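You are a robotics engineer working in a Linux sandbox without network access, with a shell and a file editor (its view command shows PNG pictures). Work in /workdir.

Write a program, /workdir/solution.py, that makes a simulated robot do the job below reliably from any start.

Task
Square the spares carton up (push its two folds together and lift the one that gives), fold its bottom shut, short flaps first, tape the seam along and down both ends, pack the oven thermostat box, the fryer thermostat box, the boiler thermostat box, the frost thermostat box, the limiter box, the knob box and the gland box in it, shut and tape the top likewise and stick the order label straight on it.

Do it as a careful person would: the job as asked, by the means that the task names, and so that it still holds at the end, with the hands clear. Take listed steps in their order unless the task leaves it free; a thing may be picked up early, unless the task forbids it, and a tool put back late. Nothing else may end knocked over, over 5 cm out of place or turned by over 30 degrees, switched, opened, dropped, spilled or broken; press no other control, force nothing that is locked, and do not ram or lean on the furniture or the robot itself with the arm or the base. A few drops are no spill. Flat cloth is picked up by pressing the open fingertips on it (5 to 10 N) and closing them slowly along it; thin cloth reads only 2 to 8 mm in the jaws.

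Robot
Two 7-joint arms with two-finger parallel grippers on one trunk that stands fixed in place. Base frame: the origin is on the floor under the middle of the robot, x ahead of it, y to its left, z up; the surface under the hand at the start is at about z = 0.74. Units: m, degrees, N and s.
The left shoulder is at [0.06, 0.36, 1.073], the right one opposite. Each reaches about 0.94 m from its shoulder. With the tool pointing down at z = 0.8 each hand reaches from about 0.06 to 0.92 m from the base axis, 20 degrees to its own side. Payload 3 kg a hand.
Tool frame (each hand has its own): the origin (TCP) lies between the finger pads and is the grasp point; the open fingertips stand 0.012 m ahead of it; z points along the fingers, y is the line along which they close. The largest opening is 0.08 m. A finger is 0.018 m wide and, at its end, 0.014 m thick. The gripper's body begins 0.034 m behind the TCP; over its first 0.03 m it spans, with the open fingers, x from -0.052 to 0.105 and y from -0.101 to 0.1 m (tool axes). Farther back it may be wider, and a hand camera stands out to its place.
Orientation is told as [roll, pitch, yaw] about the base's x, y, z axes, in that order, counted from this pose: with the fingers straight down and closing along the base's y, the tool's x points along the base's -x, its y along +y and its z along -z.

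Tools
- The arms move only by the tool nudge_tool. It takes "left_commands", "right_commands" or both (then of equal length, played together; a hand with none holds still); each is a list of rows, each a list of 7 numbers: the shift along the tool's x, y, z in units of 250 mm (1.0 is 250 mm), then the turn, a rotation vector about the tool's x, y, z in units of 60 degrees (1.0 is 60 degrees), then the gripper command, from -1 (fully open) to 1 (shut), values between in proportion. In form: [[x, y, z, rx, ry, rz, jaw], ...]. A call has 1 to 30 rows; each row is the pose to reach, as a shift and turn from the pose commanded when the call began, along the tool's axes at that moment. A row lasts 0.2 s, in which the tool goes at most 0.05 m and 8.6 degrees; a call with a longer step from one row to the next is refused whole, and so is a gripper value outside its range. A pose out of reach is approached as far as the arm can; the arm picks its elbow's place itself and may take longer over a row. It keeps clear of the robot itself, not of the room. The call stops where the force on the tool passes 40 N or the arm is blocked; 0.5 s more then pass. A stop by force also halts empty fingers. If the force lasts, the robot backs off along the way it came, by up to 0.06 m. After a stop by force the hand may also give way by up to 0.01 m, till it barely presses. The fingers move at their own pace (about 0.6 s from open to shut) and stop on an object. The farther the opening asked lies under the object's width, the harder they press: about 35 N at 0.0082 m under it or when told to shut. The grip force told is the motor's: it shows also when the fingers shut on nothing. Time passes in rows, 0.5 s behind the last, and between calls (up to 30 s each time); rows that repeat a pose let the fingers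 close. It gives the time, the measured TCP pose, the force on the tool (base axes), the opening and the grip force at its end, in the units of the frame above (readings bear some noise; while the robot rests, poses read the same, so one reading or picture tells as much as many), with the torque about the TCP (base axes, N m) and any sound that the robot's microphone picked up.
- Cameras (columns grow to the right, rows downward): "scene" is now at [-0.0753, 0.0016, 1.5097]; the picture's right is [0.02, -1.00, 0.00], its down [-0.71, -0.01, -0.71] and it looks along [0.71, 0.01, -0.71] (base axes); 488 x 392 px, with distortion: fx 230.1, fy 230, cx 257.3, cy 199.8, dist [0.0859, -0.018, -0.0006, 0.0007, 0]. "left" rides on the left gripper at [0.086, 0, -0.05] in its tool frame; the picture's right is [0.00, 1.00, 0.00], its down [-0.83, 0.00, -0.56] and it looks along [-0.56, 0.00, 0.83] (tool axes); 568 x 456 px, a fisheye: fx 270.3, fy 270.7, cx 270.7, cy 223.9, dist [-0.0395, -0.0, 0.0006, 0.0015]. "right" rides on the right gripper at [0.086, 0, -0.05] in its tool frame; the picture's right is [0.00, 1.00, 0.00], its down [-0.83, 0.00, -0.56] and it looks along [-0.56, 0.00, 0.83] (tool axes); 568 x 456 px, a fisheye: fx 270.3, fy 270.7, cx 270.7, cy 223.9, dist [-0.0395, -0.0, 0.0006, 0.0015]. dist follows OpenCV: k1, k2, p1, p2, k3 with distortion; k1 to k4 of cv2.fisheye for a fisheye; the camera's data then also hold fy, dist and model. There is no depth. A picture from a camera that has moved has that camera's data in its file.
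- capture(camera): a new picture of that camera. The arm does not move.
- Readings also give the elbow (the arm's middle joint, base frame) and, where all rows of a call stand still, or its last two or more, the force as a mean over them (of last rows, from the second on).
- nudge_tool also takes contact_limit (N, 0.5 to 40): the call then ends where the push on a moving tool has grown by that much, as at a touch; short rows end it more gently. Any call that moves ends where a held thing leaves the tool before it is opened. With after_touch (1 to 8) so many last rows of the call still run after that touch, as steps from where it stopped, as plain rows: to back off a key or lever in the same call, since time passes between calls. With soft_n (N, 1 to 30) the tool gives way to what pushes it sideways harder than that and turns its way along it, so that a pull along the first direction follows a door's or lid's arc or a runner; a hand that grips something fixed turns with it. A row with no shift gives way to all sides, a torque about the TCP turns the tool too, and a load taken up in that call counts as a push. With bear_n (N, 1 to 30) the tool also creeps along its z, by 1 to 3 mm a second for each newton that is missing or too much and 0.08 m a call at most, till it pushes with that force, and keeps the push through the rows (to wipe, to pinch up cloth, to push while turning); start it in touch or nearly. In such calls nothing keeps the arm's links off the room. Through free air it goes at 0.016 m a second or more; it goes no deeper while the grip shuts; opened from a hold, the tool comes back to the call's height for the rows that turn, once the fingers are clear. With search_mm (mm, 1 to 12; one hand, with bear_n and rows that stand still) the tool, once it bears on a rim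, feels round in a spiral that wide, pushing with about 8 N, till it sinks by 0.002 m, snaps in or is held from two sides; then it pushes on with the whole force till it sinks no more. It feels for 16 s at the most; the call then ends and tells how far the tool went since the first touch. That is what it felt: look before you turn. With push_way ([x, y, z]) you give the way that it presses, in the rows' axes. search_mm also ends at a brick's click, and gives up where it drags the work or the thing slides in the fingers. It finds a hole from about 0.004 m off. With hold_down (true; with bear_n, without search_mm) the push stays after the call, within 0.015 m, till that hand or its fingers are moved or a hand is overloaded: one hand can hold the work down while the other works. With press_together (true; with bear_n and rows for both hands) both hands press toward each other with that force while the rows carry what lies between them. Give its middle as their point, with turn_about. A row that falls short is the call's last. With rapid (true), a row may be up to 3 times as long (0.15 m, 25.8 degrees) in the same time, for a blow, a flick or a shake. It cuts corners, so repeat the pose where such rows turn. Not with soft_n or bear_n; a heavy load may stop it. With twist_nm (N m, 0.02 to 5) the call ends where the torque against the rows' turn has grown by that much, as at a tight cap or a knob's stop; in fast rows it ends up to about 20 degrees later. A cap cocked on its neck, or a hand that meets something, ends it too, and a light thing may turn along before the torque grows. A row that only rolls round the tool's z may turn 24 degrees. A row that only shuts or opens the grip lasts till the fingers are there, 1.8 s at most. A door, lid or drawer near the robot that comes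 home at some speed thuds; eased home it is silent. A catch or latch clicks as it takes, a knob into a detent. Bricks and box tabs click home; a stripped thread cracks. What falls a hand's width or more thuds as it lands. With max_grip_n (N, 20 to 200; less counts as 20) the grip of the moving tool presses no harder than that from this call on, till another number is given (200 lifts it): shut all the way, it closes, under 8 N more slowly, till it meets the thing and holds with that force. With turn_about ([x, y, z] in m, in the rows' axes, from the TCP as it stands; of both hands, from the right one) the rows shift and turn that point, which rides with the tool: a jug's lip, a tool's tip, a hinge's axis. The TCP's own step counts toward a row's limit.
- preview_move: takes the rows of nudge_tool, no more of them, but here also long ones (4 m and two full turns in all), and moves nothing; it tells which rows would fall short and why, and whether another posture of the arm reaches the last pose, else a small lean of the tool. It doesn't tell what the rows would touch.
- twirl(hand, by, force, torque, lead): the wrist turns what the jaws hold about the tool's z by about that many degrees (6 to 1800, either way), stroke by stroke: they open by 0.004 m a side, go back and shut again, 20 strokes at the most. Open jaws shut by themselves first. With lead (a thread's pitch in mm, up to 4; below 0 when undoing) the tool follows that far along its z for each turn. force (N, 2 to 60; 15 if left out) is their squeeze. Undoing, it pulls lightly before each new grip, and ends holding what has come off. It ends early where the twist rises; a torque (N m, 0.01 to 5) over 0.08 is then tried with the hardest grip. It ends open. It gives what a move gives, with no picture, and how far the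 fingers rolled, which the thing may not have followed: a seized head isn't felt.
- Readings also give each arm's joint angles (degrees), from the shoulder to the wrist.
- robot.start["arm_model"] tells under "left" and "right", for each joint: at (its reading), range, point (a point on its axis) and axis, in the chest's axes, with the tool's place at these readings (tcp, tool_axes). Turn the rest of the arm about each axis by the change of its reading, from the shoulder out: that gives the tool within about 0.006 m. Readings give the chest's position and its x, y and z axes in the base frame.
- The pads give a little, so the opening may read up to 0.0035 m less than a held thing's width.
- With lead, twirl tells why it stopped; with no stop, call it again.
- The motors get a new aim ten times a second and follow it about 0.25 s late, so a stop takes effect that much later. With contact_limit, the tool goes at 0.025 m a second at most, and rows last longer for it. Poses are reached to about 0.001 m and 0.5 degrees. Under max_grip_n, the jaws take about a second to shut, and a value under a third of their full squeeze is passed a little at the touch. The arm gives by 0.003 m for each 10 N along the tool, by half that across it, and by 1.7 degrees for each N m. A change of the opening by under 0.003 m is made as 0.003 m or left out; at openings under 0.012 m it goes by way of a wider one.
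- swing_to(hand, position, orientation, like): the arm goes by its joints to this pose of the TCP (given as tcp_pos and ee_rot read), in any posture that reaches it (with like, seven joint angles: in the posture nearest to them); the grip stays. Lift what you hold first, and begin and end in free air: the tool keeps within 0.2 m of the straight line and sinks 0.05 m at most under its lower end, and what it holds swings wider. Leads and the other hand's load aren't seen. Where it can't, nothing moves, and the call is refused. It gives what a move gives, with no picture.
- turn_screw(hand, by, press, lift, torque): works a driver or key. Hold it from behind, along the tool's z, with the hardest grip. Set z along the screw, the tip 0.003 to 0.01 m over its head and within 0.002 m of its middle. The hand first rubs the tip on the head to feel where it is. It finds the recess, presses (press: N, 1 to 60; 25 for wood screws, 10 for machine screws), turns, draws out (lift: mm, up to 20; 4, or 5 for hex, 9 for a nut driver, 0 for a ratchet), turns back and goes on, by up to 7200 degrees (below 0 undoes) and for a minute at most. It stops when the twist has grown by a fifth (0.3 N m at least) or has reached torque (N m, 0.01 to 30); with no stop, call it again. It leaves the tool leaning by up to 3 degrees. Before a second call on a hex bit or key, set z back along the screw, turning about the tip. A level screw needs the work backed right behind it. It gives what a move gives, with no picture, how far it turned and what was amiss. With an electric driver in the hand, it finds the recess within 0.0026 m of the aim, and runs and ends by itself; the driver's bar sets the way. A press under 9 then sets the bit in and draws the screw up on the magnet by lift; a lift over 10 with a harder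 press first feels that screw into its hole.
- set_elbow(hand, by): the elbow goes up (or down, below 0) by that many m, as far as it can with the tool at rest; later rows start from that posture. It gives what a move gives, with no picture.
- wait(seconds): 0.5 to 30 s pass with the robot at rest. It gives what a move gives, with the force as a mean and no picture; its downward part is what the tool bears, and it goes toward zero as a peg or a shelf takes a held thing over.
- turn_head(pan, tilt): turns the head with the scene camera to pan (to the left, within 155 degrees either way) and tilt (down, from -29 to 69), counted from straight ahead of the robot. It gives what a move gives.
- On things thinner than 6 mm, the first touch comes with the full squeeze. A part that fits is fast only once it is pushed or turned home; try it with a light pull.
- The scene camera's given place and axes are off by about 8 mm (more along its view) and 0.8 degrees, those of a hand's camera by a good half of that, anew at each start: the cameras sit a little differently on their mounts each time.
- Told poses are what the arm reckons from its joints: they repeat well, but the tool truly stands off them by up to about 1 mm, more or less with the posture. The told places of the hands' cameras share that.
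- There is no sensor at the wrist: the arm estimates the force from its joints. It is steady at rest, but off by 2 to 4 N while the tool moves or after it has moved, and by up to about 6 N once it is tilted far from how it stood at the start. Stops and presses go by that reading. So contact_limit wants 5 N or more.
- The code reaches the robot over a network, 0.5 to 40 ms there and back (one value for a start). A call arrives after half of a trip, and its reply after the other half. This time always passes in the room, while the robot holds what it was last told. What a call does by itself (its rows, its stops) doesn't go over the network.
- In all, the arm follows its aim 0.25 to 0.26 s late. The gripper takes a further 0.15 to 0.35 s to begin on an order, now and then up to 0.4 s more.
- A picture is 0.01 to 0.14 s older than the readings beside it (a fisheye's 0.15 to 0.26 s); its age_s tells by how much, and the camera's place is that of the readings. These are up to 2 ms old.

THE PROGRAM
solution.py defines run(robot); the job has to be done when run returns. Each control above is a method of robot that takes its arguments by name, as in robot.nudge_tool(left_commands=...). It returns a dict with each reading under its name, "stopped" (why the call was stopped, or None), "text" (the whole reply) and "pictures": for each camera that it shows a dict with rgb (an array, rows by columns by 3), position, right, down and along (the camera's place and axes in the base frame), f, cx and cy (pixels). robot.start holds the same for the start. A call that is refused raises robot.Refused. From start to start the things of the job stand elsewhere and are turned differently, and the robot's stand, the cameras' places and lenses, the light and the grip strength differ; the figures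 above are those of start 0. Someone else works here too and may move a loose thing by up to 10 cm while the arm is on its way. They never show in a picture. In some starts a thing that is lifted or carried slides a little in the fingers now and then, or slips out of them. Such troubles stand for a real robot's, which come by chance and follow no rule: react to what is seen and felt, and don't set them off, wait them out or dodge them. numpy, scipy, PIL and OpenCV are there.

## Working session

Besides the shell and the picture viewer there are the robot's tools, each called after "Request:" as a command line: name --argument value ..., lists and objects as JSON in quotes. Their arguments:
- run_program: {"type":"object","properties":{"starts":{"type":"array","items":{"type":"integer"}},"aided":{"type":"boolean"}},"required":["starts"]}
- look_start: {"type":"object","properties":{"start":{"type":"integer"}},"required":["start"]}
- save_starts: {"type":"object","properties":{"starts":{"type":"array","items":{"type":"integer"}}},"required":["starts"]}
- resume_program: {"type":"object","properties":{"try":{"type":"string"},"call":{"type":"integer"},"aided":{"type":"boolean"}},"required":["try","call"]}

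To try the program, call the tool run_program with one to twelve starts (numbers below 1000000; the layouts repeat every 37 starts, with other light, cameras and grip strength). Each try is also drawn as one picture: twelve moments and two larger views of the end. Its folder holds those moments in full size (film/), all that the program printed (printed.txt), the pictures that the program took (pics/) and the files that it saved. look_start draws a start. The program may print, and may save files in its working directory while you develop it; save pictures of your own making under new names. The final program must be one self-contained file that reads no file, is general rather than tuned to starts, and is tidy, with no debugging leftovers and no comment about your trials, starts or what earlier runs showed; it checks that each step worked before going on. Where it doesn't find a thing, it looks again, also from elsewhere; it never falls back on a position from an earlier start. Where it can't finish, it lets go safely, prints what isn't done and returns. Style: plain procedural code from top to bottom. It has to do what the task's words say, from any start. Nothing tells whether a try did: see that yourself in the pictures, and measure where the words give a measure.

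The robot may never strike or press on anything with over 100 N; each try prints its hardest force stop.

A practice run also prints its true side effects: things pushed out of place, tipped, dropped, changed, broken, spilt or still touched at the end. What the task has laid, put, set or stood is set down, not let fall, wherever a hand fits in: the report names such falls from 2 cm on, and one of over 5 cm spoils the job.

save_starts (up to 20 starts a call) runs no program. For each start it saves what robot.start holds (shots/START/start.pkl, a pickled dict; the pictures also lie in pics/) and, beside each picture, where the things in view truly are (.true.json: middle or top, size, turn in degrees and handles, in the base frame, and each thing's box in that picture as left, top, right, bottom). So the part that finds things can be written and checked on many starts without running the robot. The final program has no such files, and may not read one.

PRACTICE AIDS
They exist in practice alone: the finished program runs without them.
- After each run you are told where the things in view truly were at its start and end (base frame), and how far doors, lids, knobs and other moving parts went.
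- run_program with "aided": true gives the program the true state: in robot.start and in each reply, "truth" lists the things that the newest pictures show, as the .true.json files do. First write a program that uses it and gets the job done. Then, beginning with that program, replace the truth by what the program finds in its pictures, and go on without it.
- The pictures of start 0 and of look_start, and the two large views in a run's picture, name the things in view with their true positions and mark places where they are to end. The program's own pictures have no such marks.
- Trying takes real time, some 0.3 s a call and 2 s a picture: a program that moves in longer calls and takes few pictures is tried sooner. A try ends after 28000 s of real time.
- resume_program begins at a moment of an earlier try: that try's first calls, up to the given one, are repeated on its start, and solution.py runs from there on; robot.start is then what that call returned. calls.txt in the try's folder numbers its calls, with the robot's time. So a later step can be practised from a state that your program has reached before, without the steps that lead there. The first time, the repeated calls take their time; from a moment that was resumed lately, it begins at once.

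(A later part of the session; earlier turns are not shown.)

View /workdir/view/a.png

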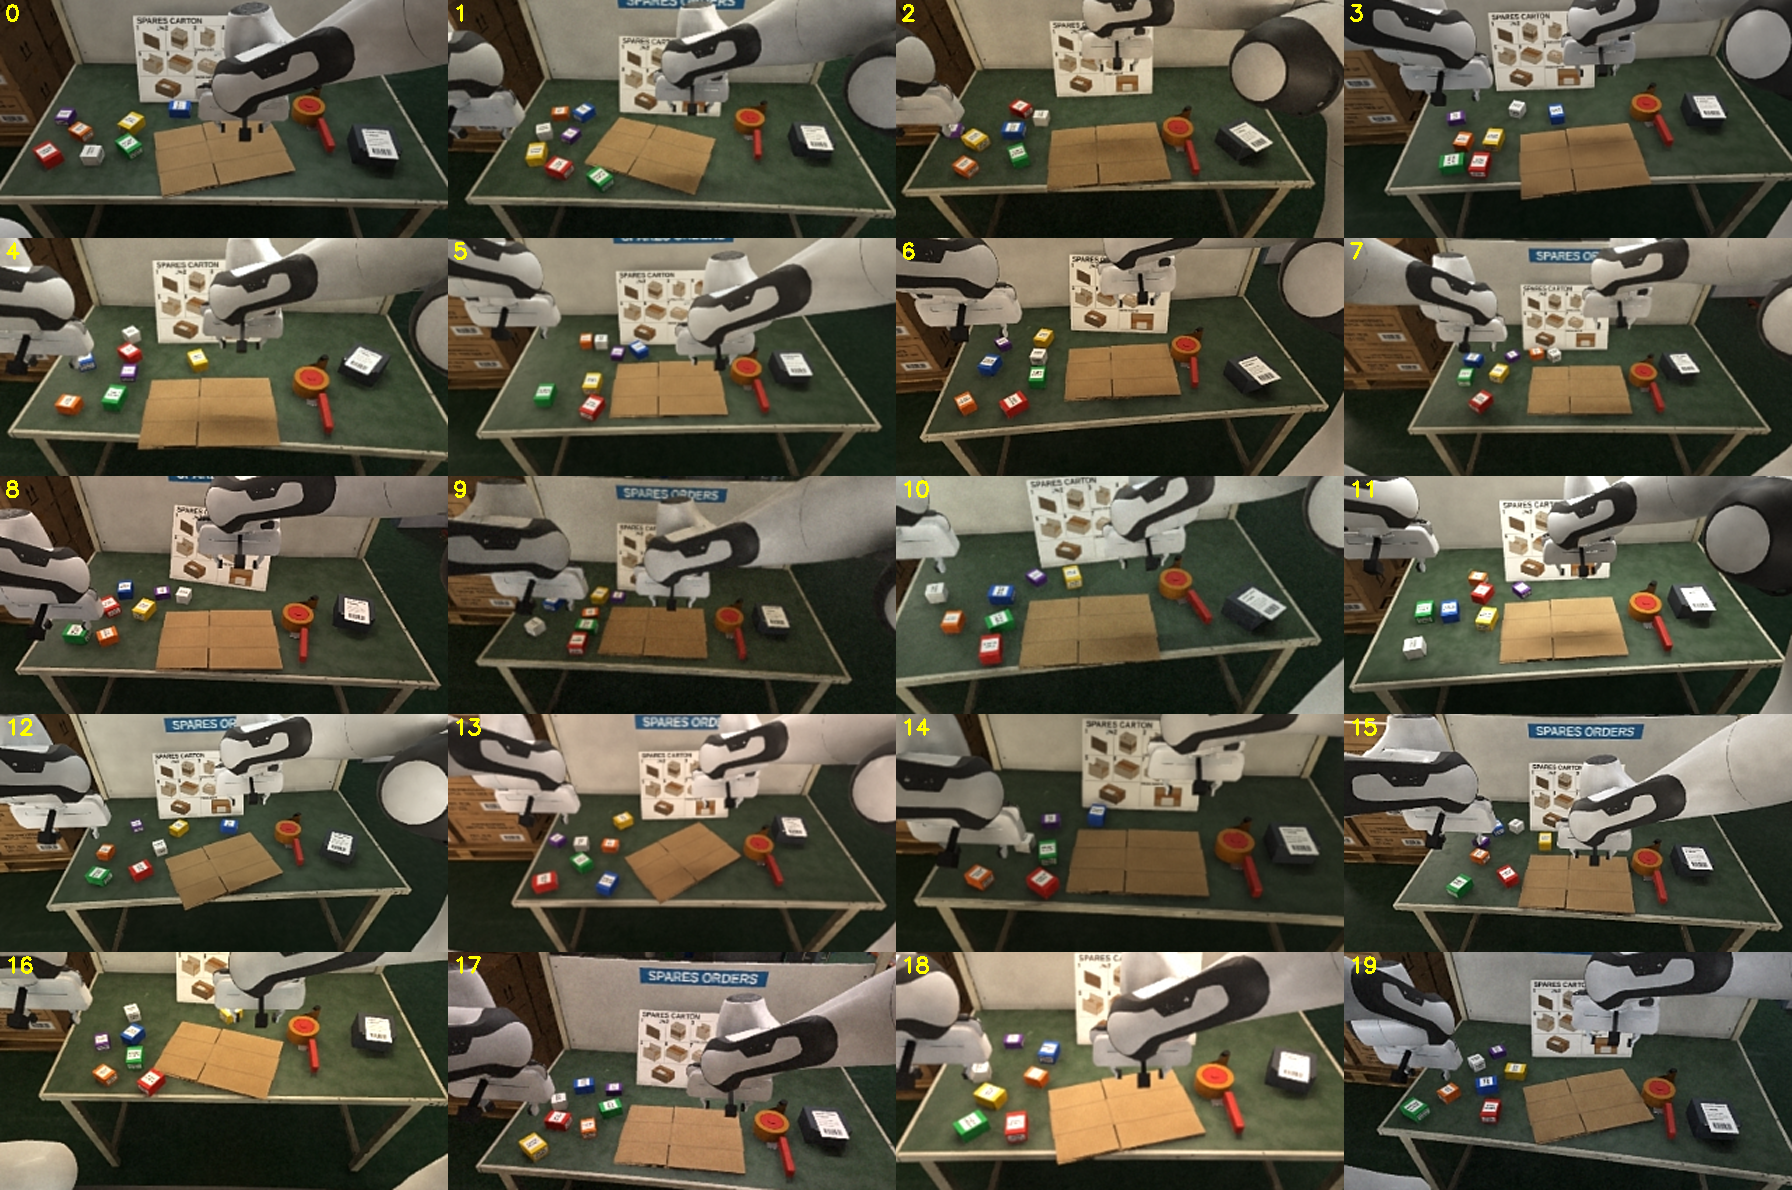

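```bash
cd /workdir; python3 -c "
import json,pickle
names=set()
for s in range(37):
    st=pickle.load(open(f'/workdir/shots/{s}/start.pkl','rb'))
    T={}
    for c in ['scene','right','left']:
        for t in json.load(open(f'/workdir/shots/{s}/pics/000_{c}.true.json'))['things']: T[t['name']]=t
    names|=set(T)
    c=T.get('spares carton inside',{}); l=T.get('order label',{})
    b=T.get('spares carton back wall',{})
    print(s,c.get('top'),c.get('size'),c.get('yaw'),b.get('pivot'),b.get('now'),'|',l.get('centre'),l.get('yaw'),'|',st['right_tcp_pos'],st['left_tcp_pos'],st['head pan, tilt'],st['chest position'][2], st['pictures']['scene']['f'],st['pictures']['right']['f'])
    for t in T.values():
        if t['name'].endswith('box'): names.add((t['name'],tuple(t['size'])))
for n in sorted(map(str,names)):print(n)
"
```

```text
0 [0.571, 0.084, 0.828] [0.228, 0.158] -76.0 [0.684, -0.186, 0.75] 178.0 | [0.607, -0.458, 0.815] -95.0 | [0.4835, -0.0409, 0.9915] [0.2671, 0.7258, 1.0192] [1.1, 45.0] 1.073 230.1 270.3
1 [0.656, 0.184, 0.828] [0.228, 0.158] -108.0 [0.607, -0.105, 0.75] 178.0 | [0.691, -0.477, 0.815] -93.0 | [0.6023, -0.0349, 0.9979] [0.4007, 0.4303, 1.0654] [1.9, 44.1] 1.0729 208.6 270.3
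2 [0.538, 0.096, 0.828] [0.228, 0.158] -86.0 [0.602, -0.19, 0.75] 178.0 | [0.592, -0.474, 0.815] -62.0 | [0.6742, -0.0219, 1.0416] [0.3786, 0.4012, 1.0693] [-1.5, 45.5] 1.0731 197.9 270.3
3 [0.496, 0.018, 0.828] [0.228, 0.158] -86.0 [0.563, -0.268, 0.75] 178.0 | [0.703, -0.528, 0.815] -93.0 | [0.6573, -0.1141, 1.0099] [0.5266, 0.2638, 1.0372] [-2.2, 46.5] 1.0731 206.3 270.3
4 [0.511, 0.149, 0.828] [0.228, 0.158] -86.0 [0.576, -0.137, 0.75] 178.0 | [0.75, -0.428, 0.815] -127.0 | [0.5869, -0.0189, 0.993] [0.4445, 0.4044, 1.0329] [3.6, 44.0] 1.0732 223.0 270.3
5 [0.59, 0.07, 0.828] [0.228, 0.158] -90.0 [0.635, -0.22, 0.75] 178.0 | [0.675, -0.485, 0.815] -90.0 | [0.5016, -0.1357, 0.9957] [0.5472, 0.3656, 1.0564] [-1.5, 44.6] 1.0731 194.2 270.3
6 [0.638, -0.001, 0.828] [0.228, 0.158] -92.0 [0.671, -0.293, 0.75] 178.0 | [0.564, -0.545, 0.815] -73.0 | [0.6164, -0.1271, 1.0742] [0.4874, 0.261, 1.0894] [-5.0, 45.7] 1.0732 205.4 270.3
7 [0.603, 0.015, 0.828] [0.228, 0.158] -90.0 [0.647, -0.275, 0.75] 178.0 | [0.732, -0.523, 0.815] -83.0 | [0.6144, -0.1637, 1.0781] [0.5904, 0.2763, 1.0057] [-1.3, 44.1] 1.0731 176.9 270.3
8 [0.556, 0.106, 0.828] [0.228, 0.158] -87.0 [0.613, -0.182, 0.75] 178.0 | [0.693, -0.457, 0.815] -105.0 | [0.5602, -0.0267, 1.0854] [0.4175, 0.3945, 0.985] [2.7, 44.0] 1.073 206.5 270.3
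9 [0.64, 0.17, 0.828] [0.228, 0.158] -90.0 [0.685, -0.12, 0.75] 178.0 | [0.725, -0.385, 0.815] -90.0 | [0.5199, 0.0164, 1.0303] [0.4341, 0.3229, 1.0761] [3.0, 42.3] 1.0731 188.0 270.3
10 [0.532, 0.078, 0.828] [0.228, 0.158] -93.0 [0.561, -0.214, 0.75] 178.0 | [0.553, -0.536, 0.815] -57.0 | [0.5761, -0.1627, 0.9894] [0.4956, 0.3398, 1.0792] [-7.0, 47.6] 1.073 229.0 270.3
11 [0.59, 0.02, 0.828] [0.228, 0.158] -90.0 [0.635, -0.27, 0.75] 178.0 | [0.675, -0.535, 0.815] -90.0 | [0.6361, -0.1112, 0.9855] [0.567, 0.3354, 1.0637] [-4.6, 45.7] 1.073 215.4 270.3
12 [0.58, 0.038, 0.828] [0.228, 0.158] -69.0 [0.725, -0.217, 0.75] 178.0 | [0.684, -0.495, 0.815] -119.0 | [0.6314, -0.1092, 1.0626] [0.4728, 0.3608, 1.0818] [-2.8, 43.9] 1.0728 187.1 270.3
13 [0.584, -0.015, 0.828] [0.228, 0.158] -55.0 [0.786, -0.228, 0.75] 178.0 | [0.786, -0.531, 0.815] -97.0 | [0.6412, -0.1709, 1.0299] [0.5342, 0.3542, 1.0437] [0.3, 45.6] 1.073 181.9 270.3
14 [0.64, 0.07, 0.828] [0.228, 0.158] -90.0 [0.685, -0.22, 0.75] 178.0 | [0.725, -0.485, 0.815] -90.0 | [0.6104, -0.1233, 1.0591] [0.4174, 0.3144, 1.0243] [3.4, 44.6] 1.0727 245.2 270.3
15 [0.551, 0.093, 0.828] [0.228, 0.158] -91.0 [0.593, -0.197, 0.75] 178.0 | [0.675, -0.435, 0.815] -90.0 | [0.4836, -0.0359, 0.9901] [0.4223, 0.3082, 1.0846] [3.2, 43.1] 1.073 187.4 270.3
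16 [0.611, 0.115, 0.828] [0.228, 0.158] -107.0 [0.567, -0.175, 0.75] 178.0 | [0.695, -0.521, 0.815] -101.0 | [0.4794, -0.074, 1.0465] [0.4353, 0.3917, 1.0711] [0.2, 54.1] 1.0728 206.8 270.3
17 [0.59, 0.12, 0.828] [0.228, 0.158] -90.0 [0.635, -0.17, 0.75] 178.0 | [0.675, -0.435, 0.815] -90.0 | [0.5187, -0.079, 0.9989] [0.3742, 0.3874, 1.0762] [6.2, 39.3] 1.073 212.2 270.3
18 [0.534, 0.074, 0.828] [0.228, 0.158] -76.0 [0.645, -0.197, 0.75] 178.0 | [0.709, -0.506, 0.815] -112.0 | [0.4835, -0.0383, 0.9966] [0.4087, 0.3369, 1.0683] [-0.2, 45.1] 1.0731 243.6 270.3
19 [0.586, 0.104, 0.828] [0.228, 0.158] -67.0 [0.739, -0.146, 0.75] 178.0 | [0.588, -0.371, 0.815] -86.0 | [0.5526, -0.0169, 1.0882] [0.4712, 0.457, 0.9907] [7.6, 43.1] 1.0732 211.4 270.3
20 [0.59, 0.02, 0.828] [0.228, 0.158] -90.0 [0.635, -0.27, 0.75] 178.0 | [0.675, -0.535, 0.815] -90.0 | [0.5496, -0.1612, 1.0433] [0.496, 0.3195, 1.0846] [-2.1, 45.5] 1.0729 206.3 270.3
21 [0.571, 0.056, 0.828] [0.228, 0.158] -66.0 [0.732, -0.19, 0.75] 178.0 | [0.663, -0.456, 0.815] -88.0 | [0.4799, -0.0737, 1.0001] [0.4631, 0.4278, 1.0735] [-1.3, 38.6] 1.0729 219.3 270.3
22 [0.621, 0.192, 0.828] [0.228, 0.158] -72.0 [0.753, -0.07, 0.75] 178.0 | [0.706, -0.469, 0.815] -80.0 | [0.6687, -0.0235, 1.0765] [0.4584, 0.4129, 0.9851] [1.7, 45.0] 1.073 220.8 270.3
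23 [0.644, 0.007, 0.828] [0.228, 0.158] -75.0 [0.761, -0.262, 0.75] 178.0 | [0.683, -0.53, 0.815] -127.0 | [0.5949, -0.1526, 1.0664] [0.5136, 0.4004, 1.0709] [0.2, 47.3] 1.0731 240.3 270.3
24 [0.64, 0.17, 0.828] [0.228, 0.158] -90.0 [0.685, -0.12, 0.75] 178.0 | [0.725, -0.385, 0.815] -90.0 | [0.4829, -0.0484, 1.0072] [0.4298, 0.3857, 1.0246] [7.6, 42.4] 1.0729 220.9 270.3
25 [0.515, 0.054, 0.828] [0.228, 0.158] -83.0 [0.597, -0.227, 0.75] 178.0 | [0.753, -0.543, 0.815] -66.0 | [0.4086, -0.0394, 1.0804] [0.4847, 0.3821, 1.0701] [3.6, 39.6] 1.0729 197.5 270.3
26 [0.585, -0.002, 0.828] [0.228, 0.158] -80.0 [0.678, -0.28, 0.75] 178.0 | [0.775, -0.558, 0.815] -85.0 | [0.5904, -0.2009, 1.0276] [0.5149, 0.3784, 0.9992] [-3.1, 44.8] 1.073 222.0 270.3
27 [0.607, 0.043, 0.828] [0.228, 0.158] -88.0 [0.665, -0.245, 0.75] 178.0 | [0.754, -0.518, 0.815] -89.0 | [0.6403, -0.1797, 1.0425] [0.5565, 0.3771, 1.0142] [-2.4, 45.8] 1.073 217.9 270.3
28 [0.606, 0.037, 0.828] [0.228, 0.158] -98.0 [0.608, -0.256, 0.75] 178.0 | [0.675, -0.535, 0.815] -90.0 | [0.4069, -0.0556, 1.0781] [0.4492, 0.2758, 0.9827] [-3.7, 46.7] 1.073 237.7 270.3
29 [0.557, -0.014, 0.828] [0.228, 0.158] -94.0 [0.583, -0.306, 0.75] 178.0 | [0.715, -0.56, 0.815] -105.0 | [0.5272, -0.1063, 0.9815] [0.5891, 0.2728, 1.0302] [-2.3, 44.3] 1.0732 197.6 270.3
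30 [0.524, 0.013, 0.828] [0.228, 0.158] -75.0 [0.644, -0.255, 0.75] 178.0 | [0.753, -0.53, 0.815] -100.0 | [0.4797, -0.0736, 1.014] [0.4588, 0.3116, 0.9994] [-0.4, 45.7] 1.0729 179.1 270.3
31 [0.59, 0.07, 0.828] [0.228, 0.158] -90.0 [0.635, -0.22, 0.75] 178.0 | [0.675, -0.485, 0.815] -90.0 | [0.4806, -0.0693, 1.0172] [0.4965, 0.3787, 1.0352] [0.4, 45.0] 1.073 186.1 270.3
32 [0.547, 0.008, 0.828] [0.228, 0.158] -94.0 [0.57, -0.284, 0.75] 178.0 | [0.601, -0.522, 0.815] -84.0 | [0.4809, -0.0657, 1.0021] [0.4568, 0.2974, 1.0295] [-3.0, 46.0] 1.0729 233.4 270.3
33 [0.524, 0.087, 0.828] [0.228, 0.158] -89.0 [0.573, -0.202, 0.75] 178.0 | [0.615, -0.428, 0.815] -88.0 | [0.4822, -0.0527, 1.0144] [0.4745, 0.3257, 0.9836] [7.3, 42.5] 1.0729 179.0 270.3
34 [0.59, 0.02, 0.828] [0.228, 0.158] -90.0 [0.635, -0.27, 0.75] 178.0 | [0.675, -0.535, 0.815] -90.0 | [0.4075, -0.0505, 1.0695] [0.6122, 0.328, 1.0583] [-3.6, 40.6] 1.073 247.6 270.3
35 [0.567, 0.016, 0.828] [0.228, 0.158] -91.0 [0.607, -0.275, 0.75] 178.0 | [0.727, -0.574, 0.815] -79.0 | [0.5253, -0.1157, 1.0326] [0.5871, 0.2656, 1.0638] [-7.8, 45.7] 1.0732 207.3 270.3
36 [0.54, 0.121, 0.828] [0.228, 0.158] -88.0 [0.594, -0.167, 0.75] 178.0 | [0.76, -0.457, 0.815] -100.0 | [0.6146, -0.0348, 1.0704] [0.5071, 0.4759, 0.9866] [5.1, 47.6] 1.0732 241.6 270.3
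('boiler thermostat box', (0.052, 0.074, 0.04))
('frost thermostat box', (0.052, 0.074, 0.04))
('fryer thermostat box', (0.052, 0.074, 0.04))
('gland box', (0.046, 0.06, 0.03))
('knob box', (0.048, 0.05, 0.042))
('limiter box', (0.046, 0.06, 0.036))
('oven thermostat box', (0.052, 0.074, 0.04))
boiler thermostat box
frost thermostat box
fryer thermostat box
gland box
knob box
limiter box
order label
oven thermostat box
red tape gun
spares carton
spares carton back bottom flap
spares carton back top flap
spares carton back wall
spares carton front bottom flap
spares carton front top flap
spares carton inside
spares carton left bottom flap
spares carton left top flap
spares carton left wall
spares carton right bottom flap
```

```bash
cd /workdir; python3 -c "
import json,pickle
seen=set()
for s in range(37):
    for c in ['scene','right','left']:
        for t in json.load(open(f'/workdir/shots/{s}/pics/000_{c}.true.json'))['things']:
            if t['name']=='red tape gun' and (s,) not in seen: print(s,t); seen.add((s,))
            elif s in (5,11,14) and (s,t['name']) not in seen: print('     ',s,t); seen.add((s,t['name']))
"
```

```text
      5 {'name': 'spares carton', 'centre': [0.635, 0.07, 0.742], 'size': [0.24, 0.101, 0.004], 'yaw': -90.0, 'tilt': 0, 'foot_top_z': [0.74, 0.743]}
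      5 {'name': 'oven thermostat box', 'centre': [0.53, 0.245, 0.76], 'size': [0.052, 0.074, 0.04], 'yaw': -113.0, 'tilt': 0, 'foot_top_z': [0.74, 0.78], 'box': [193, 212, 213, 231]}
      5 {'name': 'spares carton inside', 'top': [0.59, 0.07, 0.828], 'size': [0.228, 0.158], 'yaw': -90.0}
      5 {'name': 'fryer thermostat box', 'centre': [0.645, 0.265, 0.76], 'size': [0.052, 0.074, 0.04], 'yaw': -93.0, 'tilt': 0, 'foot_top_z': [0.74, 0.78], 'box': [196, 197, 210, 212]}
      5 {'name': 'boiler thermostat box', 'centre': [0.841, 0.105, 0.76], 'size': [0.052, 0.074, 0.04], 'yaw': 126.0, 'tilt': 0, 'foot_top_z': [0.74, 0.78], 'box': [229, 173, 243, 187]}
      5 {'name': 'frost thermostat box', 'centre': [0.593, 0.42, 0.76], 'size': [0.052, 0.074, 0.04], 'yaw': 90.0, 'tilt': 0, 'foot_top_z': [0.74, 0.78], 'box': [161, 204, 178, 220]}
      5 {'name': 'limiter box', 'centre': [0.909, 0.337, 0.758], 'size': [0.046, 0.06, 0.036], 'yaw': 97.0, 'tilt': 0, 'foot_top_z': [0.74, 0.776], 'box': [194, 168, 204, 179]}
      5 {'name': 'knob box', 'centre': [0.897, 0.27, 0.761], 'size': [0.048, 0.05, 0.042], 'yaw': -177.0, 'tilt': 0, 'foot_top_z': [0.74, 0.782], 'box': [205, 169, 215, 179]}
      5 {'name': 'gland box', 'centre': [0.822, 0.192, 0.755], 'size': [0.046, 0.06, 0.03], 'yaw': 82.0, 'tilt': 0, 'foot_top_z': [0.74, 0.77], 'box': [216, 178, 227, 188]}
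      5 {'name': 'order label', 'centre': [0.675, -0.485, 0.815], 'size': [0.076, 0.114, 0.0], 'yaw': -90.0, 'tilt': 0, 'foot_top_z': [0.814, 0.816], 'box': [337, 183, 360, 198]}
      5 {'name': 'spares carton back bottom flap', 'centre': [0.541, -0.1, 0.752], 'handles': [[0.506, -0.139, 0.752]], 'moves': 'turns', 'axis': [0.0, -1.0, 0.0], 'pivot': [0.584, -0.1, 0.752], 'now': 0.0, 'shut_open': [90.0, 0.0], 'box': [251, 212, 300, 226]}
      5 {'name': 'spares carton back wall', 'centre': [0.635, -0.1, 0.752], 'moves': 'turns', 'axis': [-1.0, 0.0, 0.0], 'pivot': [0.635, -0.22, 0.75], 'now': 178.0, 'shut_open': [90.0, 0.0], 'box': [250, 198, 297, 213]}
      5 {'name': 'spares carton front bottom flap', 'centre': [0.541, 0.07, 0.742], 'handles': [[0.506, 0.109, 0.742]], 'moves': 'turns', 'axis': [0.0, 1.0, 0.0], 'pivot': [0.584, 0.07, 0.742], 'now': 0.0, 'shut_open': [90.0, 0.0], 'box': [215, 214, 264, 229]}
      5 {'name': 'spares carton back top flap', 'centre': [0.729, -0.1, 0.752], 'handles': [[0.764, -0.1, 0.752]], 'moves': 'turns', 'axis': [0.0, 1.0, 0.0], 'pivot': [0.686, -0.1, 0.752], 'now': 0.0, 'shut_open': [90.0, 0.0], 'box': [251, 188, 293, 199]}
5 {'name': 'red tape gun', 'centre': [0.654, -0.325, 0.769], 'size': [0.307, 0.125, 0.058], 'yaw': 0.0, 'tilt': 0, 'foot_top_z': [0.74, 0.798], 'handles': [[0.56, -0.342, 0.769]], 'box': [301, 178, 330, 224]}
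      5 {'name': 'spares carton left bottom flap', 'centre': [0.545, 0.105, 0.749], 'handles': [[0.51, 0.078, 0.75]], 'moves': 'turns', 'axis': [0.0, -1.0, 0.03], 'pivot': [0.588, 0.105, 0.749], 'now': 0.0, 'shut_open': [90.0, 0.0], 'box': [215, 212, 249, 227]}
      5 {'name': 'red tape gun', 'centre': [0.654, -0.325, 0.769], 'size': [0.307, 0.125, 0.058], 'yaw': 0.0, 'tilt': 0, 'foot_top_z': [0.74, 0.798], 'handles': [[0.56, -0.342, 0.769]], 'box': [97, 140, 195, 303]}
9 {'name': 'red tape gun', 'centre': [0.704, -0.225, 0.769], 'size': [0.307, 0.125, 0.058], 'yaw': 0.0, 'tilt': 0, 'foot_top_z': [0.74, 0.798], 'handles': [[0.61, -0.242, 0.769]], 'box': [290, 187, 313, 230]}
10 {'name': 'red tape gun', 'centre': [0.687, -0.333, 0.769], 'size': [0.307, 0.125, 0.058], 'yaw': 11.0, 'tilt': 0, 'foot_top_z': [0.74, 0.798], 'handles': [[0.598, -0.368, 0.769]], 'box': [288, 156, 326, 205]}
      11 {'name': 'spares carton', 'centre': [0.635, 0.02, 0.742], 'size': [0.24, 0.101, 0.004], 'yaw': -90.0, 'tilt': 0, 'foot_top_z': [0.74, 0.743]}
      11 {'name': 'oven thermostat box', 'centre': [0.813, 0.22, 0.76], 'size': [0.052, 0.074, 0.04], 'yaw': 66.0, 'tilt': 0, 'foot_top_z': [0.74, 0.78], 'box': [191, 176, 207, 193]}
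      11 {'name': 'spares carton inside', 'top': [0.59, 0.02, 0.828], 'size': [0.228, 0.158], 'yaw': -90.0}
      11 {'name': 'fryer thermostat box', 'centre': [0.678, 0.191, 0.76], 'size': [0.052, 0.074, 0.04], 'yaw': -104.0, 'tilt': 0, 'foot_top_z': [0.74, 0.78], 'box': [194, 193, 211, 211]}
      11 {'name': 'boiler thermostat box', 'centre': [0.723, 0.321, 0.76], 'size': [0.052, 0.074, 0.04], 'yaw': 100.0, 'tilt': 0, 'foot_top_z': [0.74, 0.78], 'box': [169, 189, 183, 205]}
      11 {'name': 'frost thermostat box', 'centre': [0.725, 0.404, 0.76], 'size': [0.052, 0.074, 0.04], 'yaw': -83.0, 'tilt': 0, 'foot_top_z': [0.74, 0.78], 'box': [151, 189, 166, 206]}
      11 {'name': 'limiter box', 'centre': [0.904, 0.247, 0.758], 'size': [0.046, 0.06, 0.036], 'yaw': -15.0, 'tilt': 0, 'foot_top_z': [0.74, 0.776], 'box': [189, 168, 203, 179]}
      11 {'name': 'knob box', 'centre': [0.565, 0.397, 0.761], 'size': [0.048, 0.05, 0.042], 'yaw': -170.0, 'tilt': 0, 'foot_top_z': [0.74, 0.782], 'box': [142, 215, 159, 231]}
      11 {'name': 'gland box', 'centre': [0.831, 0.076, 0.755], 'size': [0.046, 0.06, 0.03], 'yaw': -51.0, 'tilt': 0, 'foot_top_z': [0.74, 0.77], 'box': [220, 175, 234, 188]}
      11 {'name': 'order label', 'centre': [0.675, -0.535, 0.815], 'size': [0.076, 0.114, 0.0], 'yaw': -90.0, 'tilt': 0, 'foot_top_z': [0.814, 0.816], 'box': [340, 180, 365, 196]}
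      11 {'name': 'spares carton back wall', 'centre': [0.635, -0.15, 0.752], 'moves': 'turns', 'axis': [-1.0, 0.0, 0.0], 'pivot': [0.635, -0.27, 0.75], 'now': 178.0, 'shut_open': [90.0, 0.0], 'box': [247, 197, 300, 216]}
      11 {'name': 'spares carton back top flap', 'centre': [0.729, -0.15, 0.752], 'handles': [[0.764, -0.15, 0.752]], 'moves': 'turns', 'axis': [0.0, 1.0, 0.0], 'pivot': [0.686, -0.15, 0.752], 'now': 0.0, 'shut_open': [90.0, 0.0], 'box': [248, 186, 294, 200]}
      11 {'name': 'spares carton back bottom flap', 'centre': [0.541, -0.15, 0.752], 'handles': [[0.506, -0.189, 0.752]], 'moves': 'turns', 'axis': [0.0, -1.0, 0.0], 'pivot': [0.584, -0.15, 0.752], 'now': 0.0, 'shut_open': [90.0, 0.0], 'box': [249, 212, 303, 231]}
      11 {'name': 'spares carton left wall', 'centre': [0.635, 0.055, 0.749], 'moves': 'turns', 'axis': [-1.0, 0.0, 0.0], 'pivot': [0.635, -0.03, 0.75], 'now': 2.0, 'shut_open': [90.0, 0.0], 'box': [211, 201, 249, 218]}
      11 {'name': 'spares carton front top flap', 'centre': [0.729, 0.02, 0.742], 'handles': [[0.764, 0.02, 0.742]], 'moves': 'turns', 'axis': [0.0, -1.0, 0.0], 'pivot': [0.686, 0.02, 0.742], 'now': 0.0, 'shut_open': [90.0, 0.0]}
      11 {'name': 'spares carton front bottom flap', 'centre': [0.541, 0.02, 0.742], 'handles': [[0.506, 0.059, 0.742]], 'moves': 'turns', 'axis': [0.0, 1.0, 0.0], 'pivot': [0.584, 0.02, 0.742], 'now': 0.0, 'shut_open': [90.0, 0.0], 'box': [211, 216, 265, 234]}
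13 {'name': 'red tape gun', 'centre': [0.67, -0.384, 0.769], 'size': [0.307, 0.125, 0.058], 'yaw': 2.0, 'tilt': 0, 'foot_top_z': [0.74, 0.798], 'handles': [[0.577, -0.404, 0.769]], 'box': [311, 179, 339, 223]}
      14 {'name': 'oven thermostat box', 'centre': [0.564, 0.254, 0.76], 'size': [0.052, 0.074, 0.04], 'yaw': 146.0, 'tilt': 0, 'foot_top_z': [0.74, 0.78], 'box': [193, 209, 217, 232]}
      14 {'name': 'spares carton inside', 'top': [0.64, 0.07, 0.828], 'size': [0.228, 0.158], 'yaw': -90.0}
      14 {'name': 'fryer thermostat box', 'centre': [0.869, 0.447, 0.76], 'size': [0.052, 0.074, 0.04], 'yaw': 91.0, 'tilt': 0, 'foot_top_z': [0.74, 0.78]}
      14 {'name': 'boiler thermostat box', 'centre': [0.886, 0.128, 0.76], 'size': [0.052, 0.074, 0.04], 'yaw': 83.0, 'tilt': 0, 'foot_top_z': [0.74, 0.78], 'box': [237, 164, 250, 181]}
      14 {'name': 'frost thermostat box', 'centre': [0.685, 0.262, 0.76], 'size': [0.052, 0.074, 0.04], 'yaw': -78.0, 'tilt': 0, 'foot_top_z': [0.74, 0.78], 'box': [202, 190, 216, 209]}
      14 {'name': 'limiter box', 'centre': [0.577, 0.44, 0.758], 'size': [0.046, 0.06, 0.036], 'yaw': -25.0, 'tilt': 0, 'foot_top_z': [0.74, 0.776], 'box': [149, 208, 171, 226]}
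      14 {'name': 'knob box', 'centre': [0.729, 0.347, 0.761], 'size': [0.048, 0.05, 0.042], 'yaw': 171.0, 'tilt': 0, 'foot_top_z': [0.74, 0.782], 'box': [184, 185, 200, 199]}
      14 {'name': 'gland box', 'centre': [0.846, 0.286, 0.755], 'size': [0.046, 0.06, 0.03], 'yaw': 10.0, 'tilt': 0, 'foot_top_z': [0.74, 0.77], 'box': [204, 171, 217, 182]}
      14 {'name': 'order label', 'centre': [0.725, -0.485, 0.815], 'size': [0.076, 0.114, 0.0], 'yaw': -90.0, 'tilt': 0, 'foot_top_z': [0.814, 0.816], 'box': [374, 181, 402, 201]}
      14 {'name': 'spares carton back bottom flap', 'centre': [0.591, -0.1, 0.752], 'handles': [[0.556, -0.139, 0.752]], 'moves': 'turns', 'axis': [0.0, -1.0, 0.0], 'pivot': [0.634, -0.1, 0.752], 'now': 0.0, 'shut_open': [90.0, 0.0], 'box': [264, 211, 324, 230]}
      14 {'name': 'spares carton back wall', 'centre': [0.685, -0.1, 0.752], 'moves': 'turns', 'axis': [-1.0, 0.0, 0.0], 'pivot': [0.685, -0.22, 0.75], 'now': 178.0, 'shut_open': [90.0, 0.0], 'box': [264, 195, 322, 214]}
      14 {'name': 'spares carton back top flap', 'centre': [0.779, -0.1, 0.752], 'handles': [[0.814, -0.1, 0.752]], 'moves': 'turns', 'axis': [0.0, 1.0, 0.0], 'pivot': [0.736, -0.1, 0.752], 'now': 0.0, 'shut_open': [90.0, 0.0], 'box': [265, 182, 317, 197]}
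14 {'name': 'red tape gun', 'centre': [0.704, -0.325, 0.769], 'size': [0.307, 0.125, 0.058], 'yaw': 0.0, 'tilt': 0, 'foot_top_z': [0.74, 0.798], 'handles': [[0.61, -0.342, 0.769]], 'box': [327, 173, 362, 230]}
      14 {'name': 'spares carton front bottom flap', 'centre': [0.591, 0.07, 0.742], 'handles': [[0.556, 0.109, 0.742]], 'moves': 'turns', 'axis': [0.0, 1.0, 0.0], 'pivot': [0.634, 0.07, 0.742], 'now': 0.0, 'shut_open': [90.0, 0.0], 'box': [221, 213, 280, 230]}
      14 {'name': 'spares carton left bottom flap', 'centre': [0.595, 0.105, 0.749], 'handles': [[0.56, 0.078, 0.75]], 'moves': 'turns', 'axis': [0.0, -1.0, 0.03], 'pivot': [0.638, 0.105, 0.749], 'now': 0.0, 'shut_open': [90.0, 0.0], 'box': [221, 210, 263, 227]}
      14 {'name': 'spares carton left wall', 'centre': [0.685, 0.105, 0.749], 'moves': 'turns', 'axis': [-1.0, 0.0, 0.0], 'pivot': [0.685, 0.02, 0.75], 'now': 2.0, 'shut_open': [90.0, 0.0], 'box': [224, 195, 264, 211]}
      14 {'name': 'red tape gun', 'centre': [0.704, -0.325, 0.769], 'size': [0.307, 0.125, 0.058], 'yaw': 0.0, 'tilt': 0, 'foot_top_z': [0.74, 0.798], 'handles': [[0.61, -0.342, 0.769]], 'box': [98, 88, 198, 278]}
17 {'name': 'red tape gun', 'centre': [0.654, -0.275, 0.769], 'size': [0.307, 0.125, 0.058], 'yaw': 0.0, 'tilt': 0, 'foot_top_z': [0.74, 0.798], 'handles': [[0.56, -0.292, 0.769]], 'box': [318, 205, 348, 261]}
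20 {'name': 'red tape gun', 'centre': [0.654, -0.375, 0.769], 'size': [0.307, 0.125, 0.058], 'yaw': 0.0, 'tilt': 0, 'foot_top_z': [0.74, 0.798], 'handles': [[0.56, -0.392, 0.769]], 'box': [305, 173, 335, 222]}
23 {'name': 'red tape gun', 'centre': [0.65, -0.357, 0.769], 'size': [0.307, 0.125, 0.058], 'yaw': 0.0, 'tilt': 0, 'foot_top_z': [0.74, 0.798], 'handles': [[0.557, -0.375, 0.769]], 'box': [322, 156, 359, 214]}
24 {'name': 'red tape gun', 'centre': [0.704, -0.225, 0.769], 'size': [0.307, 0.125, 0.058], 'yaw': 0.0, 'tilt': 0, 'foot_top_z': [0.74, 0.798], 'handles': [[0.61, -0.242, 0.769]], 'box': [318, 187, 345, 241]}
26 {'name': 'red tape gun', 'centre': [0.656, -0.393, 0.769], 'size': [0.307, 0.125, 0.058], 'yaw': 3.0, 'tilt': 0, 'foot_top_z': [0.74, 0.798], 'handles': [[0.564, -0.414, 0.769]], 'box': [314, 172, 351, 224]}
27 {'name': 'red tape gun', 'centre': [0.668, -0.348, 0.769], 'size': [0.307, 0.125, 0.058], 'yaw': 6.0, 'tilt': 0, 'foot_top_z': [0.74, 0.798], 'handles': [[0.577, -0.375, 0.769]], 'box': [305, 168, 340, 219]}
```

Request:
look_start --start 5

```text
clock: 0.0
left_tcp_pos: [0.5472, 0.3656, 1.0564]
left_ee_rot: [0.0, 0.0, 0.0]
left_ft_force: [0.0, 0.0, 0.0]
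left_ft_torque: [0.0, 0.0, 0.0]
left_opening: 0.0799
left_finger_force: 0.2
left_joint angles: [-0.9, -9.3, 0.2, 131.5, 0.0, 57.8, -0.7]
left_elbow: [0.09, 0.36, 1.3981]
right_tcp_pos: [0.5016, -0.1357, 0.9957]
right_ee_rot: [-0.1, -0.1, 0.0]
right_ft_force: [0.0, 0.0, 0.0]
right_ft_torque: [0.0, 0.0, 0.0]
right_opening: 0.0799
right_finger_force: 0.0
right_joint angles: [22.5, -3.3, 4.4, 134.5, 0.2, 48.8, 26.7]
right_elbow: [0.1158, -0.3299, 1.393]
chest position: [0.0001, -0.0, 1.0731]
chest axes: [[1.0, 0.0, 0.0], [0.0, 1.0, 0.0], [0.0, 0.0, 1.0]]
head pan, tilt: [-1.5, 44.6]
pictures: runs/003_start5/pics/000_scene.png, runs/003_start5/pics/000_right.png, runs/003_start5/pics/000_left.png
```

View /workdir/runs/003_start5/pics/000_right.png

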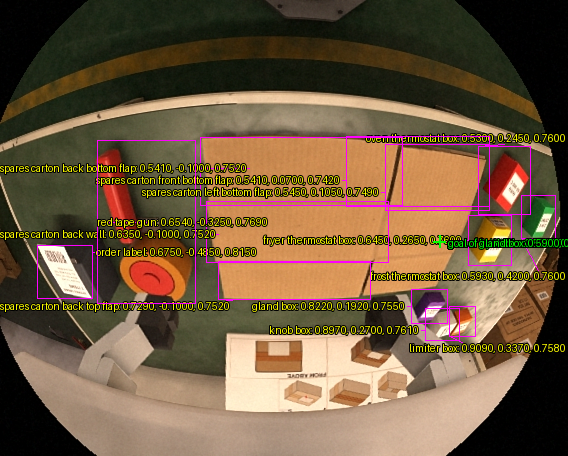

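```bash
mkdir -p /workdir/dev && cd /workdir/dev && cat > base.py <<'EOF'
import numpy as np, cv2, time, pickle, os
from scipy.spatial.transform import Rotation as Rot

R0 = np.diag([-1.0, 1.0, -1.0])
class G: pass
S = G()
def A(*v): return np.array(v, float)
def unit(v):
    v = np.asarray(v, float); return v / np.linalg.norm(v)
def rpy(r, p, y): return Rot.from_euler('xyz', [r, p, y], degrees=True).as_matrix() @ R0
def to_rpy(R): return Rot.from_matrix(R @ R0.T).as_euler('xyz', degrees=True)
def rot(axis, deg): return Rot.from_rotvec(unit(axis) * np.radians(deg)).as_matrix()
def frame(z, y):
    z = unit(z); y = np.asarray(y, float); y = unit(y - z * (y @ z)); return np.column_stack([np.cross(y, z), y, z])
def look(pos_cam, target, right):
    al = unit(np.asarray(target) - pos_cam); r = np.asarray(right, float); r = unit(r - al * (r @ al)); d = np.cross(al, r)
    C = np.column_stack([r, d, al]); Ct = np.array([[0, 1, 0], [-0.827, 0, -0.562], [-0.562, 0, 0.827]]).T
    R = Rot.from_matrix(C @ Ct.T).as_matrix()
    return np.asarray(pos_cam) - R @ A(0.086, 0, -0.05), R
def init(robot):
    S.robot = robot; S.r = robot.start; S.cmd = {}; S.jaw = {}; S.n = 0
    for h in ('left', 'right'):
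        S.cmd[h] = pose(h)
        o = S.r[h + '_opening']
        S.jaw[h] = 1.0 if S.r[h + '_finger_force'] > 8 else jawv(o)
def jawv(o): return float(np.clip(1 - o / 0.04, -1, 1))
def pose(h): return np.array(S.r[h + '_tcp_pos'], float), rpy(*S.r[h + '_ee_rot'])
def force(h): return np.array(S.r[h + '_ft_force'], float)
def show(tag=''):
    r = S.r
    print(f"[{tag}] t={r['clock']} stop={r['stopped']}")
    for h in ('left', 'right'):
        print('   ', h, r[h + '_tcp_pos'], r[h + '_ee_rot'], 'F', r[h + '_ft_force'], 'T', r[h + '_ft_torque'], 'o', r[h + '_opening'], r[h + '_finger_force'], 'q', r[h + '_joint angles'])
    extra = [l for l in r['text'].split('\n') if not l.startswith(('left_', 'right_', 'clock', 'chest', 'head', 'pictures'))]
    if extra: print('    >>', ' | '.join(extra))
def interp(a, b, n):
    rv = Rot.from_matrix(a[1].T @ b[1]).as_rotvec()
    return [(a[0] + (b[0] - a[0]) * k / n, a[1] @ Rot.from_rotvec(rv * k / n).as_matrix()) for k in range(1, n + 1)]
def steps(a, b, step, turn):
    ang = np.degrees(np.linalg.norm(Rot.from_matrix(a[1].T @ b[1]).as_rotvec()))
    return max(1, int(np.ceil(max(np.linalg.norm(b[0] - a[0]) / step, ang / turn) - 1e-6)))
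def play(paths, jaws=None, **kw):
    """paths: {hand: [(p,R),...]} equal lengths."""
    jaws = jaws or {}
    n = len(next(iter(paths.values())))
    for i in range(0, n, 30):
        args = {}
        for h, path in paths.items():
            p0, Rc = S.cmd[h]; rows = []
            for k, (p, R) in enumerate(path[i:i + 30]):
                j = jaws.get(h, S.jaw[h]); j = j[i + k] if isinstance(j, list) else j
                rows.append([*map(float, Rc.T @ (p - p0) / 0.25), *map(float, np.degrees(Rot.from_matrix(Rc.T @ R).as_rotvec()) / 60), float(j)])
            args[h + '_commands'] = rows; S.jaw[h] = rows[-1][6]
        S.r = S.robot.nudge_tool(**args, **kw)
        for h, path in paths.items():
            end = path[i:i + 30][-1]
            off = np.linalg.norm(pose(h)[0] - end[0])
            S.cmd[h] = pose(h) if (S.r['stopped'] or off > 0.015 or 'bear_n' in kw or 'soft_n' in kw) else end
        if S.r['stopped']: return False
    return True
def go(step=0.04, turn=8, jaws=None, hold=0, kw=None, **targets):
    """targets: hand=(p,R) or list of them"""
    T = {h: (t if isinstance(t, list) else [t]) for h, t in targets.items()}
    cur = {h: S.cmd[h] for h in T}; paths = {h: [] for h in T}
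    for k in range(len(next(iter(T.values())))):
        nxt = {h: (np.asarray(T[h][k][0], float), cur[h][1] if T[h][k][1] is None else T[h][k][1]) for h in T}
        n = max(steps(cur[h], nxt[h], step, turn) for h in T)
        for h in T: paths[h] += interp(cur[h], nxt[h], n)
        cur = nxt
    for h in T: paths[h] += [cur[h]] * hold
    return play(paths, jaws, **(kw or {}))
def rel(h, d, **kw): return go(**{h: (S.cmd[h][0] + np.asarray(d, float), None)}, **kw)
def grip(h, opening, rows=2, **kw): return play({h: [S.cmd[h]] * rows}, {h: jawv(opening)}, **kw)
def swing(h, p, R, like=None):
    a = dict(hand=h, position=[float(v) for v in p], orientation=[float(v) for v in to_rpy(R)])
    if like is not None: a['like'] = [float(v) for v in like]
    S.r = S.robot.swing_to(**a); S.cmd[h] = (np.asarray(p, float), R)
    if S.r['stopped']: S.cmd[h] = pose(h)
def snap(cam, tag=None):
    r = S.robot.capture(camera=cam); S.r = r
    pic = r['pictures'][cam]
    if tag:
        pickle.dump({'pic': pic, 'truth': r.get('truth'), 'r': {k: v for k, v in r.items() if k not in ('pictures',)}}, open(f'{tag}.pkl', 'wb'))
    return pic
def truth(r=None):
    t = (r or S.r).get('truth') or []
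    if isinstance(t, dict): t = t.get('things', t)
    return {x['name']: x for x in t}
EOF
cat > mk.sh <<'EOF'
#!/bin/bash
cd /workdir/dev; cat "$@" > ../solution.py
EOF
chmod +x mk.sh
cat > e1.py <<'EOF'

def run(robot):
    init(robot); print(os.getcwd(), os.listdir('.')); print(robot.start.get('truth'))
    def view(h, c, t, right, tag):
        p, R = look(A(*c), A(*t), right)
        try:
            swing(h, p, R)
        except robot.Refused as e:
            print(tag, 'refused', e); return
        show(tag); snap(h, tag)
    view('right', (0.75, 0.0, 0.98), (1.05, 0.0, 0.88), (0, 1, 0), 'sheet0')
    view('right', (0.83, 0.07, 0.95), (1.05, 0.07, 0.9), (0, 1, 0), 'sheet1')
    view('right', (0.83, -0.07, 0.95), (1.05, -0.07, 0.9), (0, 1, 0), 'sheet2')
    view('right', (0.66, -0.325, 1.0), (0.67, -0.325, 0.77), (0, 1, 0), 'gun0')
    view('right', (0.73, -0.325, 0.95), (0.74, -0.325, 0.77), (0, 1, 0), 'gun1')
    view('right', (0.73, -0.18, 0.86), (0.73, -0.325, 0.77), (1, 0, 0), 'gun2')
    view('right', (0.73, -0.43, 0.92), (0.73, -0.325, 0.77), (-1, 0, 0), 'gun3')
    view('right', (0.66, -0.485, 1.0), (0.675, -0.485, 0.815), (0, 1, 0), 'lab0')
    view('right', (0.5, -0.485, 0.88), (0.675, -0.485, 0.8), (0, 1, 0), 'lab1')
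    view('right', (0.64, -0.33, 0.92), (0.675, -0.485, 0.8), (1, 0, 0), 'lab2')
    print(robot.start['arm_model'])
    print(S.r['text'])
EOF
./mk.sh base.py e1.py
```

```text
(no output)
```

Request:
run_program --starts '[5]' --aided true

```text
start 5: the program ran to its end; ended at 24 s after 18 calls; force stops 0; side effects: none; picture: runs/004_start5/film.png
truly, at the start (base frame, m): spares carton middle [0.635, 0.07, 0.742], turned -90.0 degrees; oven thermostat box middle [0.53, 0.245, 0.76], turned -113.0 degrees; spares carton inside top [0.59, 0.07, 0.828], turned -90.0 degrees; fryer thermostat box middle [0.645, 0.265, 0.76], turned -93.0 degrees; boiler thermostat box middle [0.841, 0.105, 0.76], turned 126.0 degrees; frost thermostat box middle [0.593, 0.42, 0.76], turned 90.0 degrees; limiter box middle [0.909, 0.337, 0.758], turned 97.0 degrees; knob box middle [0.897, 0.27, 0.761], turned -177.0 degrees; gland box middle [0.822, 0.192, 0.755], turned 82.0 degrees; order label middle [0.675, -0.485, 0.815], turned -90.0 degrees; spares carton back bottom flap middle [0.541, -0.1, 0.752], turned to 0.0 degrees (shut 90.0, open 0.0); spares carton back wall middle [0.635, -0.1, 0.752], turned to 178.0 degrees (shut 90.0, open 0.0); spares carton front bottom flap middle [0.541, 0.07, 0.742], turned to 0.0 degrees (shut 90.0, open 0.0); spares carton back top flap middle [0.729, -0.1, 0.752], turned to 0.0 degrees (shut 90.0, open 0.0); red tape gun middle [0.654, -0.325, 0.769], turned 0.0 degrees; spares carton left bottom flap middle [0.545, 0.105, 0.749], turned to 0.0 degrees (shut 90.0, open 0.0)
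truly, at the end (base frame, m): spares carton middle [0.635, 0.07, 0.742], turned -90.0 degrees; oven thermostat box middle [0.53, 0.245, 0.76], turned -113.0 degrees; spares carton inside top [0.59, 0.07, 0.828], turned -90.0 degrees; fryer thermostat box middle [0.645, 0.265, 0.76], turned -93.0 degrees; boiler thermostat box middle [0.841, 0.105, 0.76], turned 126.0 degrees; frost thermostat box middle [0.593, 0.42, 0.76], turned 90.0 degrees; limiter box middle [0.909, 0.337, 0.758], turned 97.0 degrees; knob box middle [0.897, 0.27, 0.761], turned -177.0 degrees; gland box middle [0.822, 0.192, 0.755], turned 82.0 degrees; order label middle [0.675, -0.485, 0.815], turned -90.0 degrees; label feeder middle [0.701, -0.485, 0.777], turned -90.0 degrees; red tape gun middle [0.654, -0.325, 0.769], turned 0.0 degrees; spares carton back wall middle [0.635, -0.1, 0.752], turned to 178.0 degrees (shut 90.0, open 0.0); spares carton back top flap middle [0.729, -0.1, 0.752], turned to 0.0 degrees (shut 90.0, open 0.0); spares carton back bottom flap middle [0.541, -0.1, 0.752], turned to 0.0 degrees (shut 90.0, open 0.0); spares carton left bottom flap middle [0.545, 0.105, 0.749], turned to 0.0 degrees (shut 90.0, open 0.0)
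truly, parts that move: spares carton back bottom flap turns from 90 (shut) to 0 (open) degrees: 0 at the start, 0 to 0 on the way, 0 at the end; spares carton back wall turns from 90 (shut) to 0 (open) degrees: 178 at the start, 178 to 178 on the way, 178 at the end; spares carton front bottom flap turns from 90 (shut) to 0 (open) degrees: 0 at the start, 0 to 0 on the way, 0 at the end; spares carton back top flap turns from 90 (shut) to 0 (open) degrees: 0 at the start, 0 to 0 on the way, 0 at the end; spares carton left bottom flap turns from 90 (shut) to 0 (open) degrees: 0 at the start, 0 to 0 on the way, 0 at the end; spares carton front top flap turns from 90 (shut) to 0 (open) degrees: 0 at the start, 0 to 0 on the way, 0 at the end; spares carton left top flap turns from 90 (shut) to 0 (open) degrees: 0 at the start, 0 to 0 on the way, 0 at the end; spares carton left wall turns from 90 (shut) to 0 (open) degrees: 2 at the start, 2 to 2 on the way, 2 at the end
 [9.8, 35.3, -9.6, 98.9, 8.5, 46.5, -93.9]
[lab0] t=17.3 stop=None
    left [0.5473, 0.3656, 1.0564] [0.0, 0.0, 0.0] F [-1.3, -1.3, -0.6] T [0.16, -0.1, 0.01] o 0.0799 0.0 q [-0.9, -9.3, 0.2, 131.5, 0.0, 57.8, -0.7]
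    right [0.7099, -0.4848, 0.9144] [-0.3, 29.4, -0.1] F [-0.2, 0.9, 0.4] T [0.02, -0.13, -0.08] o 0.0799 0.0 q [6.0, 54.1, -26.3, 60.9, 13.2, 97.5, -17.4]
[lab1] t=20.1 stop=None
    left [0.5472, 0.3656, 1.0564] [0.0, 0.0, 0.0] F [-2.4, -0.8, -0.4] T [0.21, -0.27, 0.08] o 0.0799 0.0 q [-0.9, -9.3, 0.2, 131.5, 0.0, 57.8, -0.7]
    right [0.5989, -0.4856, 0.8817] [0.1, -31.3, 0.0] F [0.5, -1.6, -0.4] T [0.2, 0.03, -0.07] o 0.0799 0.0 q [45.7, 27.4, -53.4, 132.8, 99.4, 21.0, -91.9]
[lab2] t=24.1 stop=None
    left [0.5472, 0.3656, 1.0565] [0.0, 0.0, 0.0] F [-2.2, -0.9, -0.4] T [0.14, -0.25, 0.03] o 0.0799 0.1 q [-0.9, -9.3, 0.2, 131.5, 0.0, 57.8, -0.7]
    right [0.6559, -0.4257, 0.9002] [6.4, -18.4, -83.9] F [1.1, -0.6, 0.5] T [0.18, -0.19, 0.04] o 0.0799 0.0 q [66.2, 56.4, -72.8, 119.6, 55.0, 43.2, 47.7]
{'left': {'at': [-0.9, -9.28, 0.22, 131.47, 0.04, 57.82, -0.68], 'range': [[-164.0, 164.0], [-99.0, 99.0], [-164.0, 164.0], [6.0, 174.0], [-164.0, 164.0], [-33.0, 179.0], [-209.0, 119.0]], 'point': [[0.06, 0.36, 0.0], [0.06, 0.36, 0.0], [0.009, 0.3592, 0.3119], [0.0905, 0.3602, 0.3252], [0.4594, 0.3646, 0.1904], [0.4594, 0.3646, 0.1904], [0.5473, 0.3657, 0.0834]], 'axis': [[0.0, 0.0, -1.0], [-0.0156, 0.9999, 0.0], [0.1613, 0.0025, -0.9869], [-0.0118, 0.9999, 0.0006], [-0.8463, -0.0103, 0.5327], [-0.0122, 0.9999, 0.0], [0.0, 0.0, 1.0]], 'slides': [False, False, False, False, False, False, False], 'tcp': [0.5473, 0.3657, -0.0166], 'tool_axes': [[-1.0, -0.0003, 0.0], [-0.0003, 1.0, 0.0], [0.0, 0.0, -1.0]]}, 'right': {'at': [22.55, -3.35, 4.37, 134.51, 0.22, 48.81, 26.75], 'range': [[-164.0, 164.0], [-99.0, 99.0], [-164.0, 164.0], [6.0, 174.0], [-164.0, 164.0], [-33.0, 179.0], [-209.0, 119.0]], 'point': [[0.06, -0.36, 0.0], [0.06, -0.36, 0.0], [0.043, -0.3671, 0.3155], [0.1164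, -0.3298, 0.3203], [0.4229, -0.1751, 0.1296], [0.4229, -0.1751, 0.1296], [0.5016, -0.1356, 0.0226]], 'axis': [[0.0, 0.0, 1.0], [-0.3835, 0.9236, 0.0], [-0.0539, -0.0224, 0.9983], [-0.4526, 0.8917, -0.0045], [0.6725, 0.3381, -0.6583], [-0.4504, 0.8928, -0.0016], [0.001, -0.0012, -1.0]], 'slides': [False, False, False, False, False, False, False], 'tcp': [0.5017, -0.1357, -0.0774], 'tool_axes': [[-1.0, -0.0004, -0.001], [-0.0004, 1.0, -0.0012], [0.001, -0.0012, -1.0]]}}
taken
```

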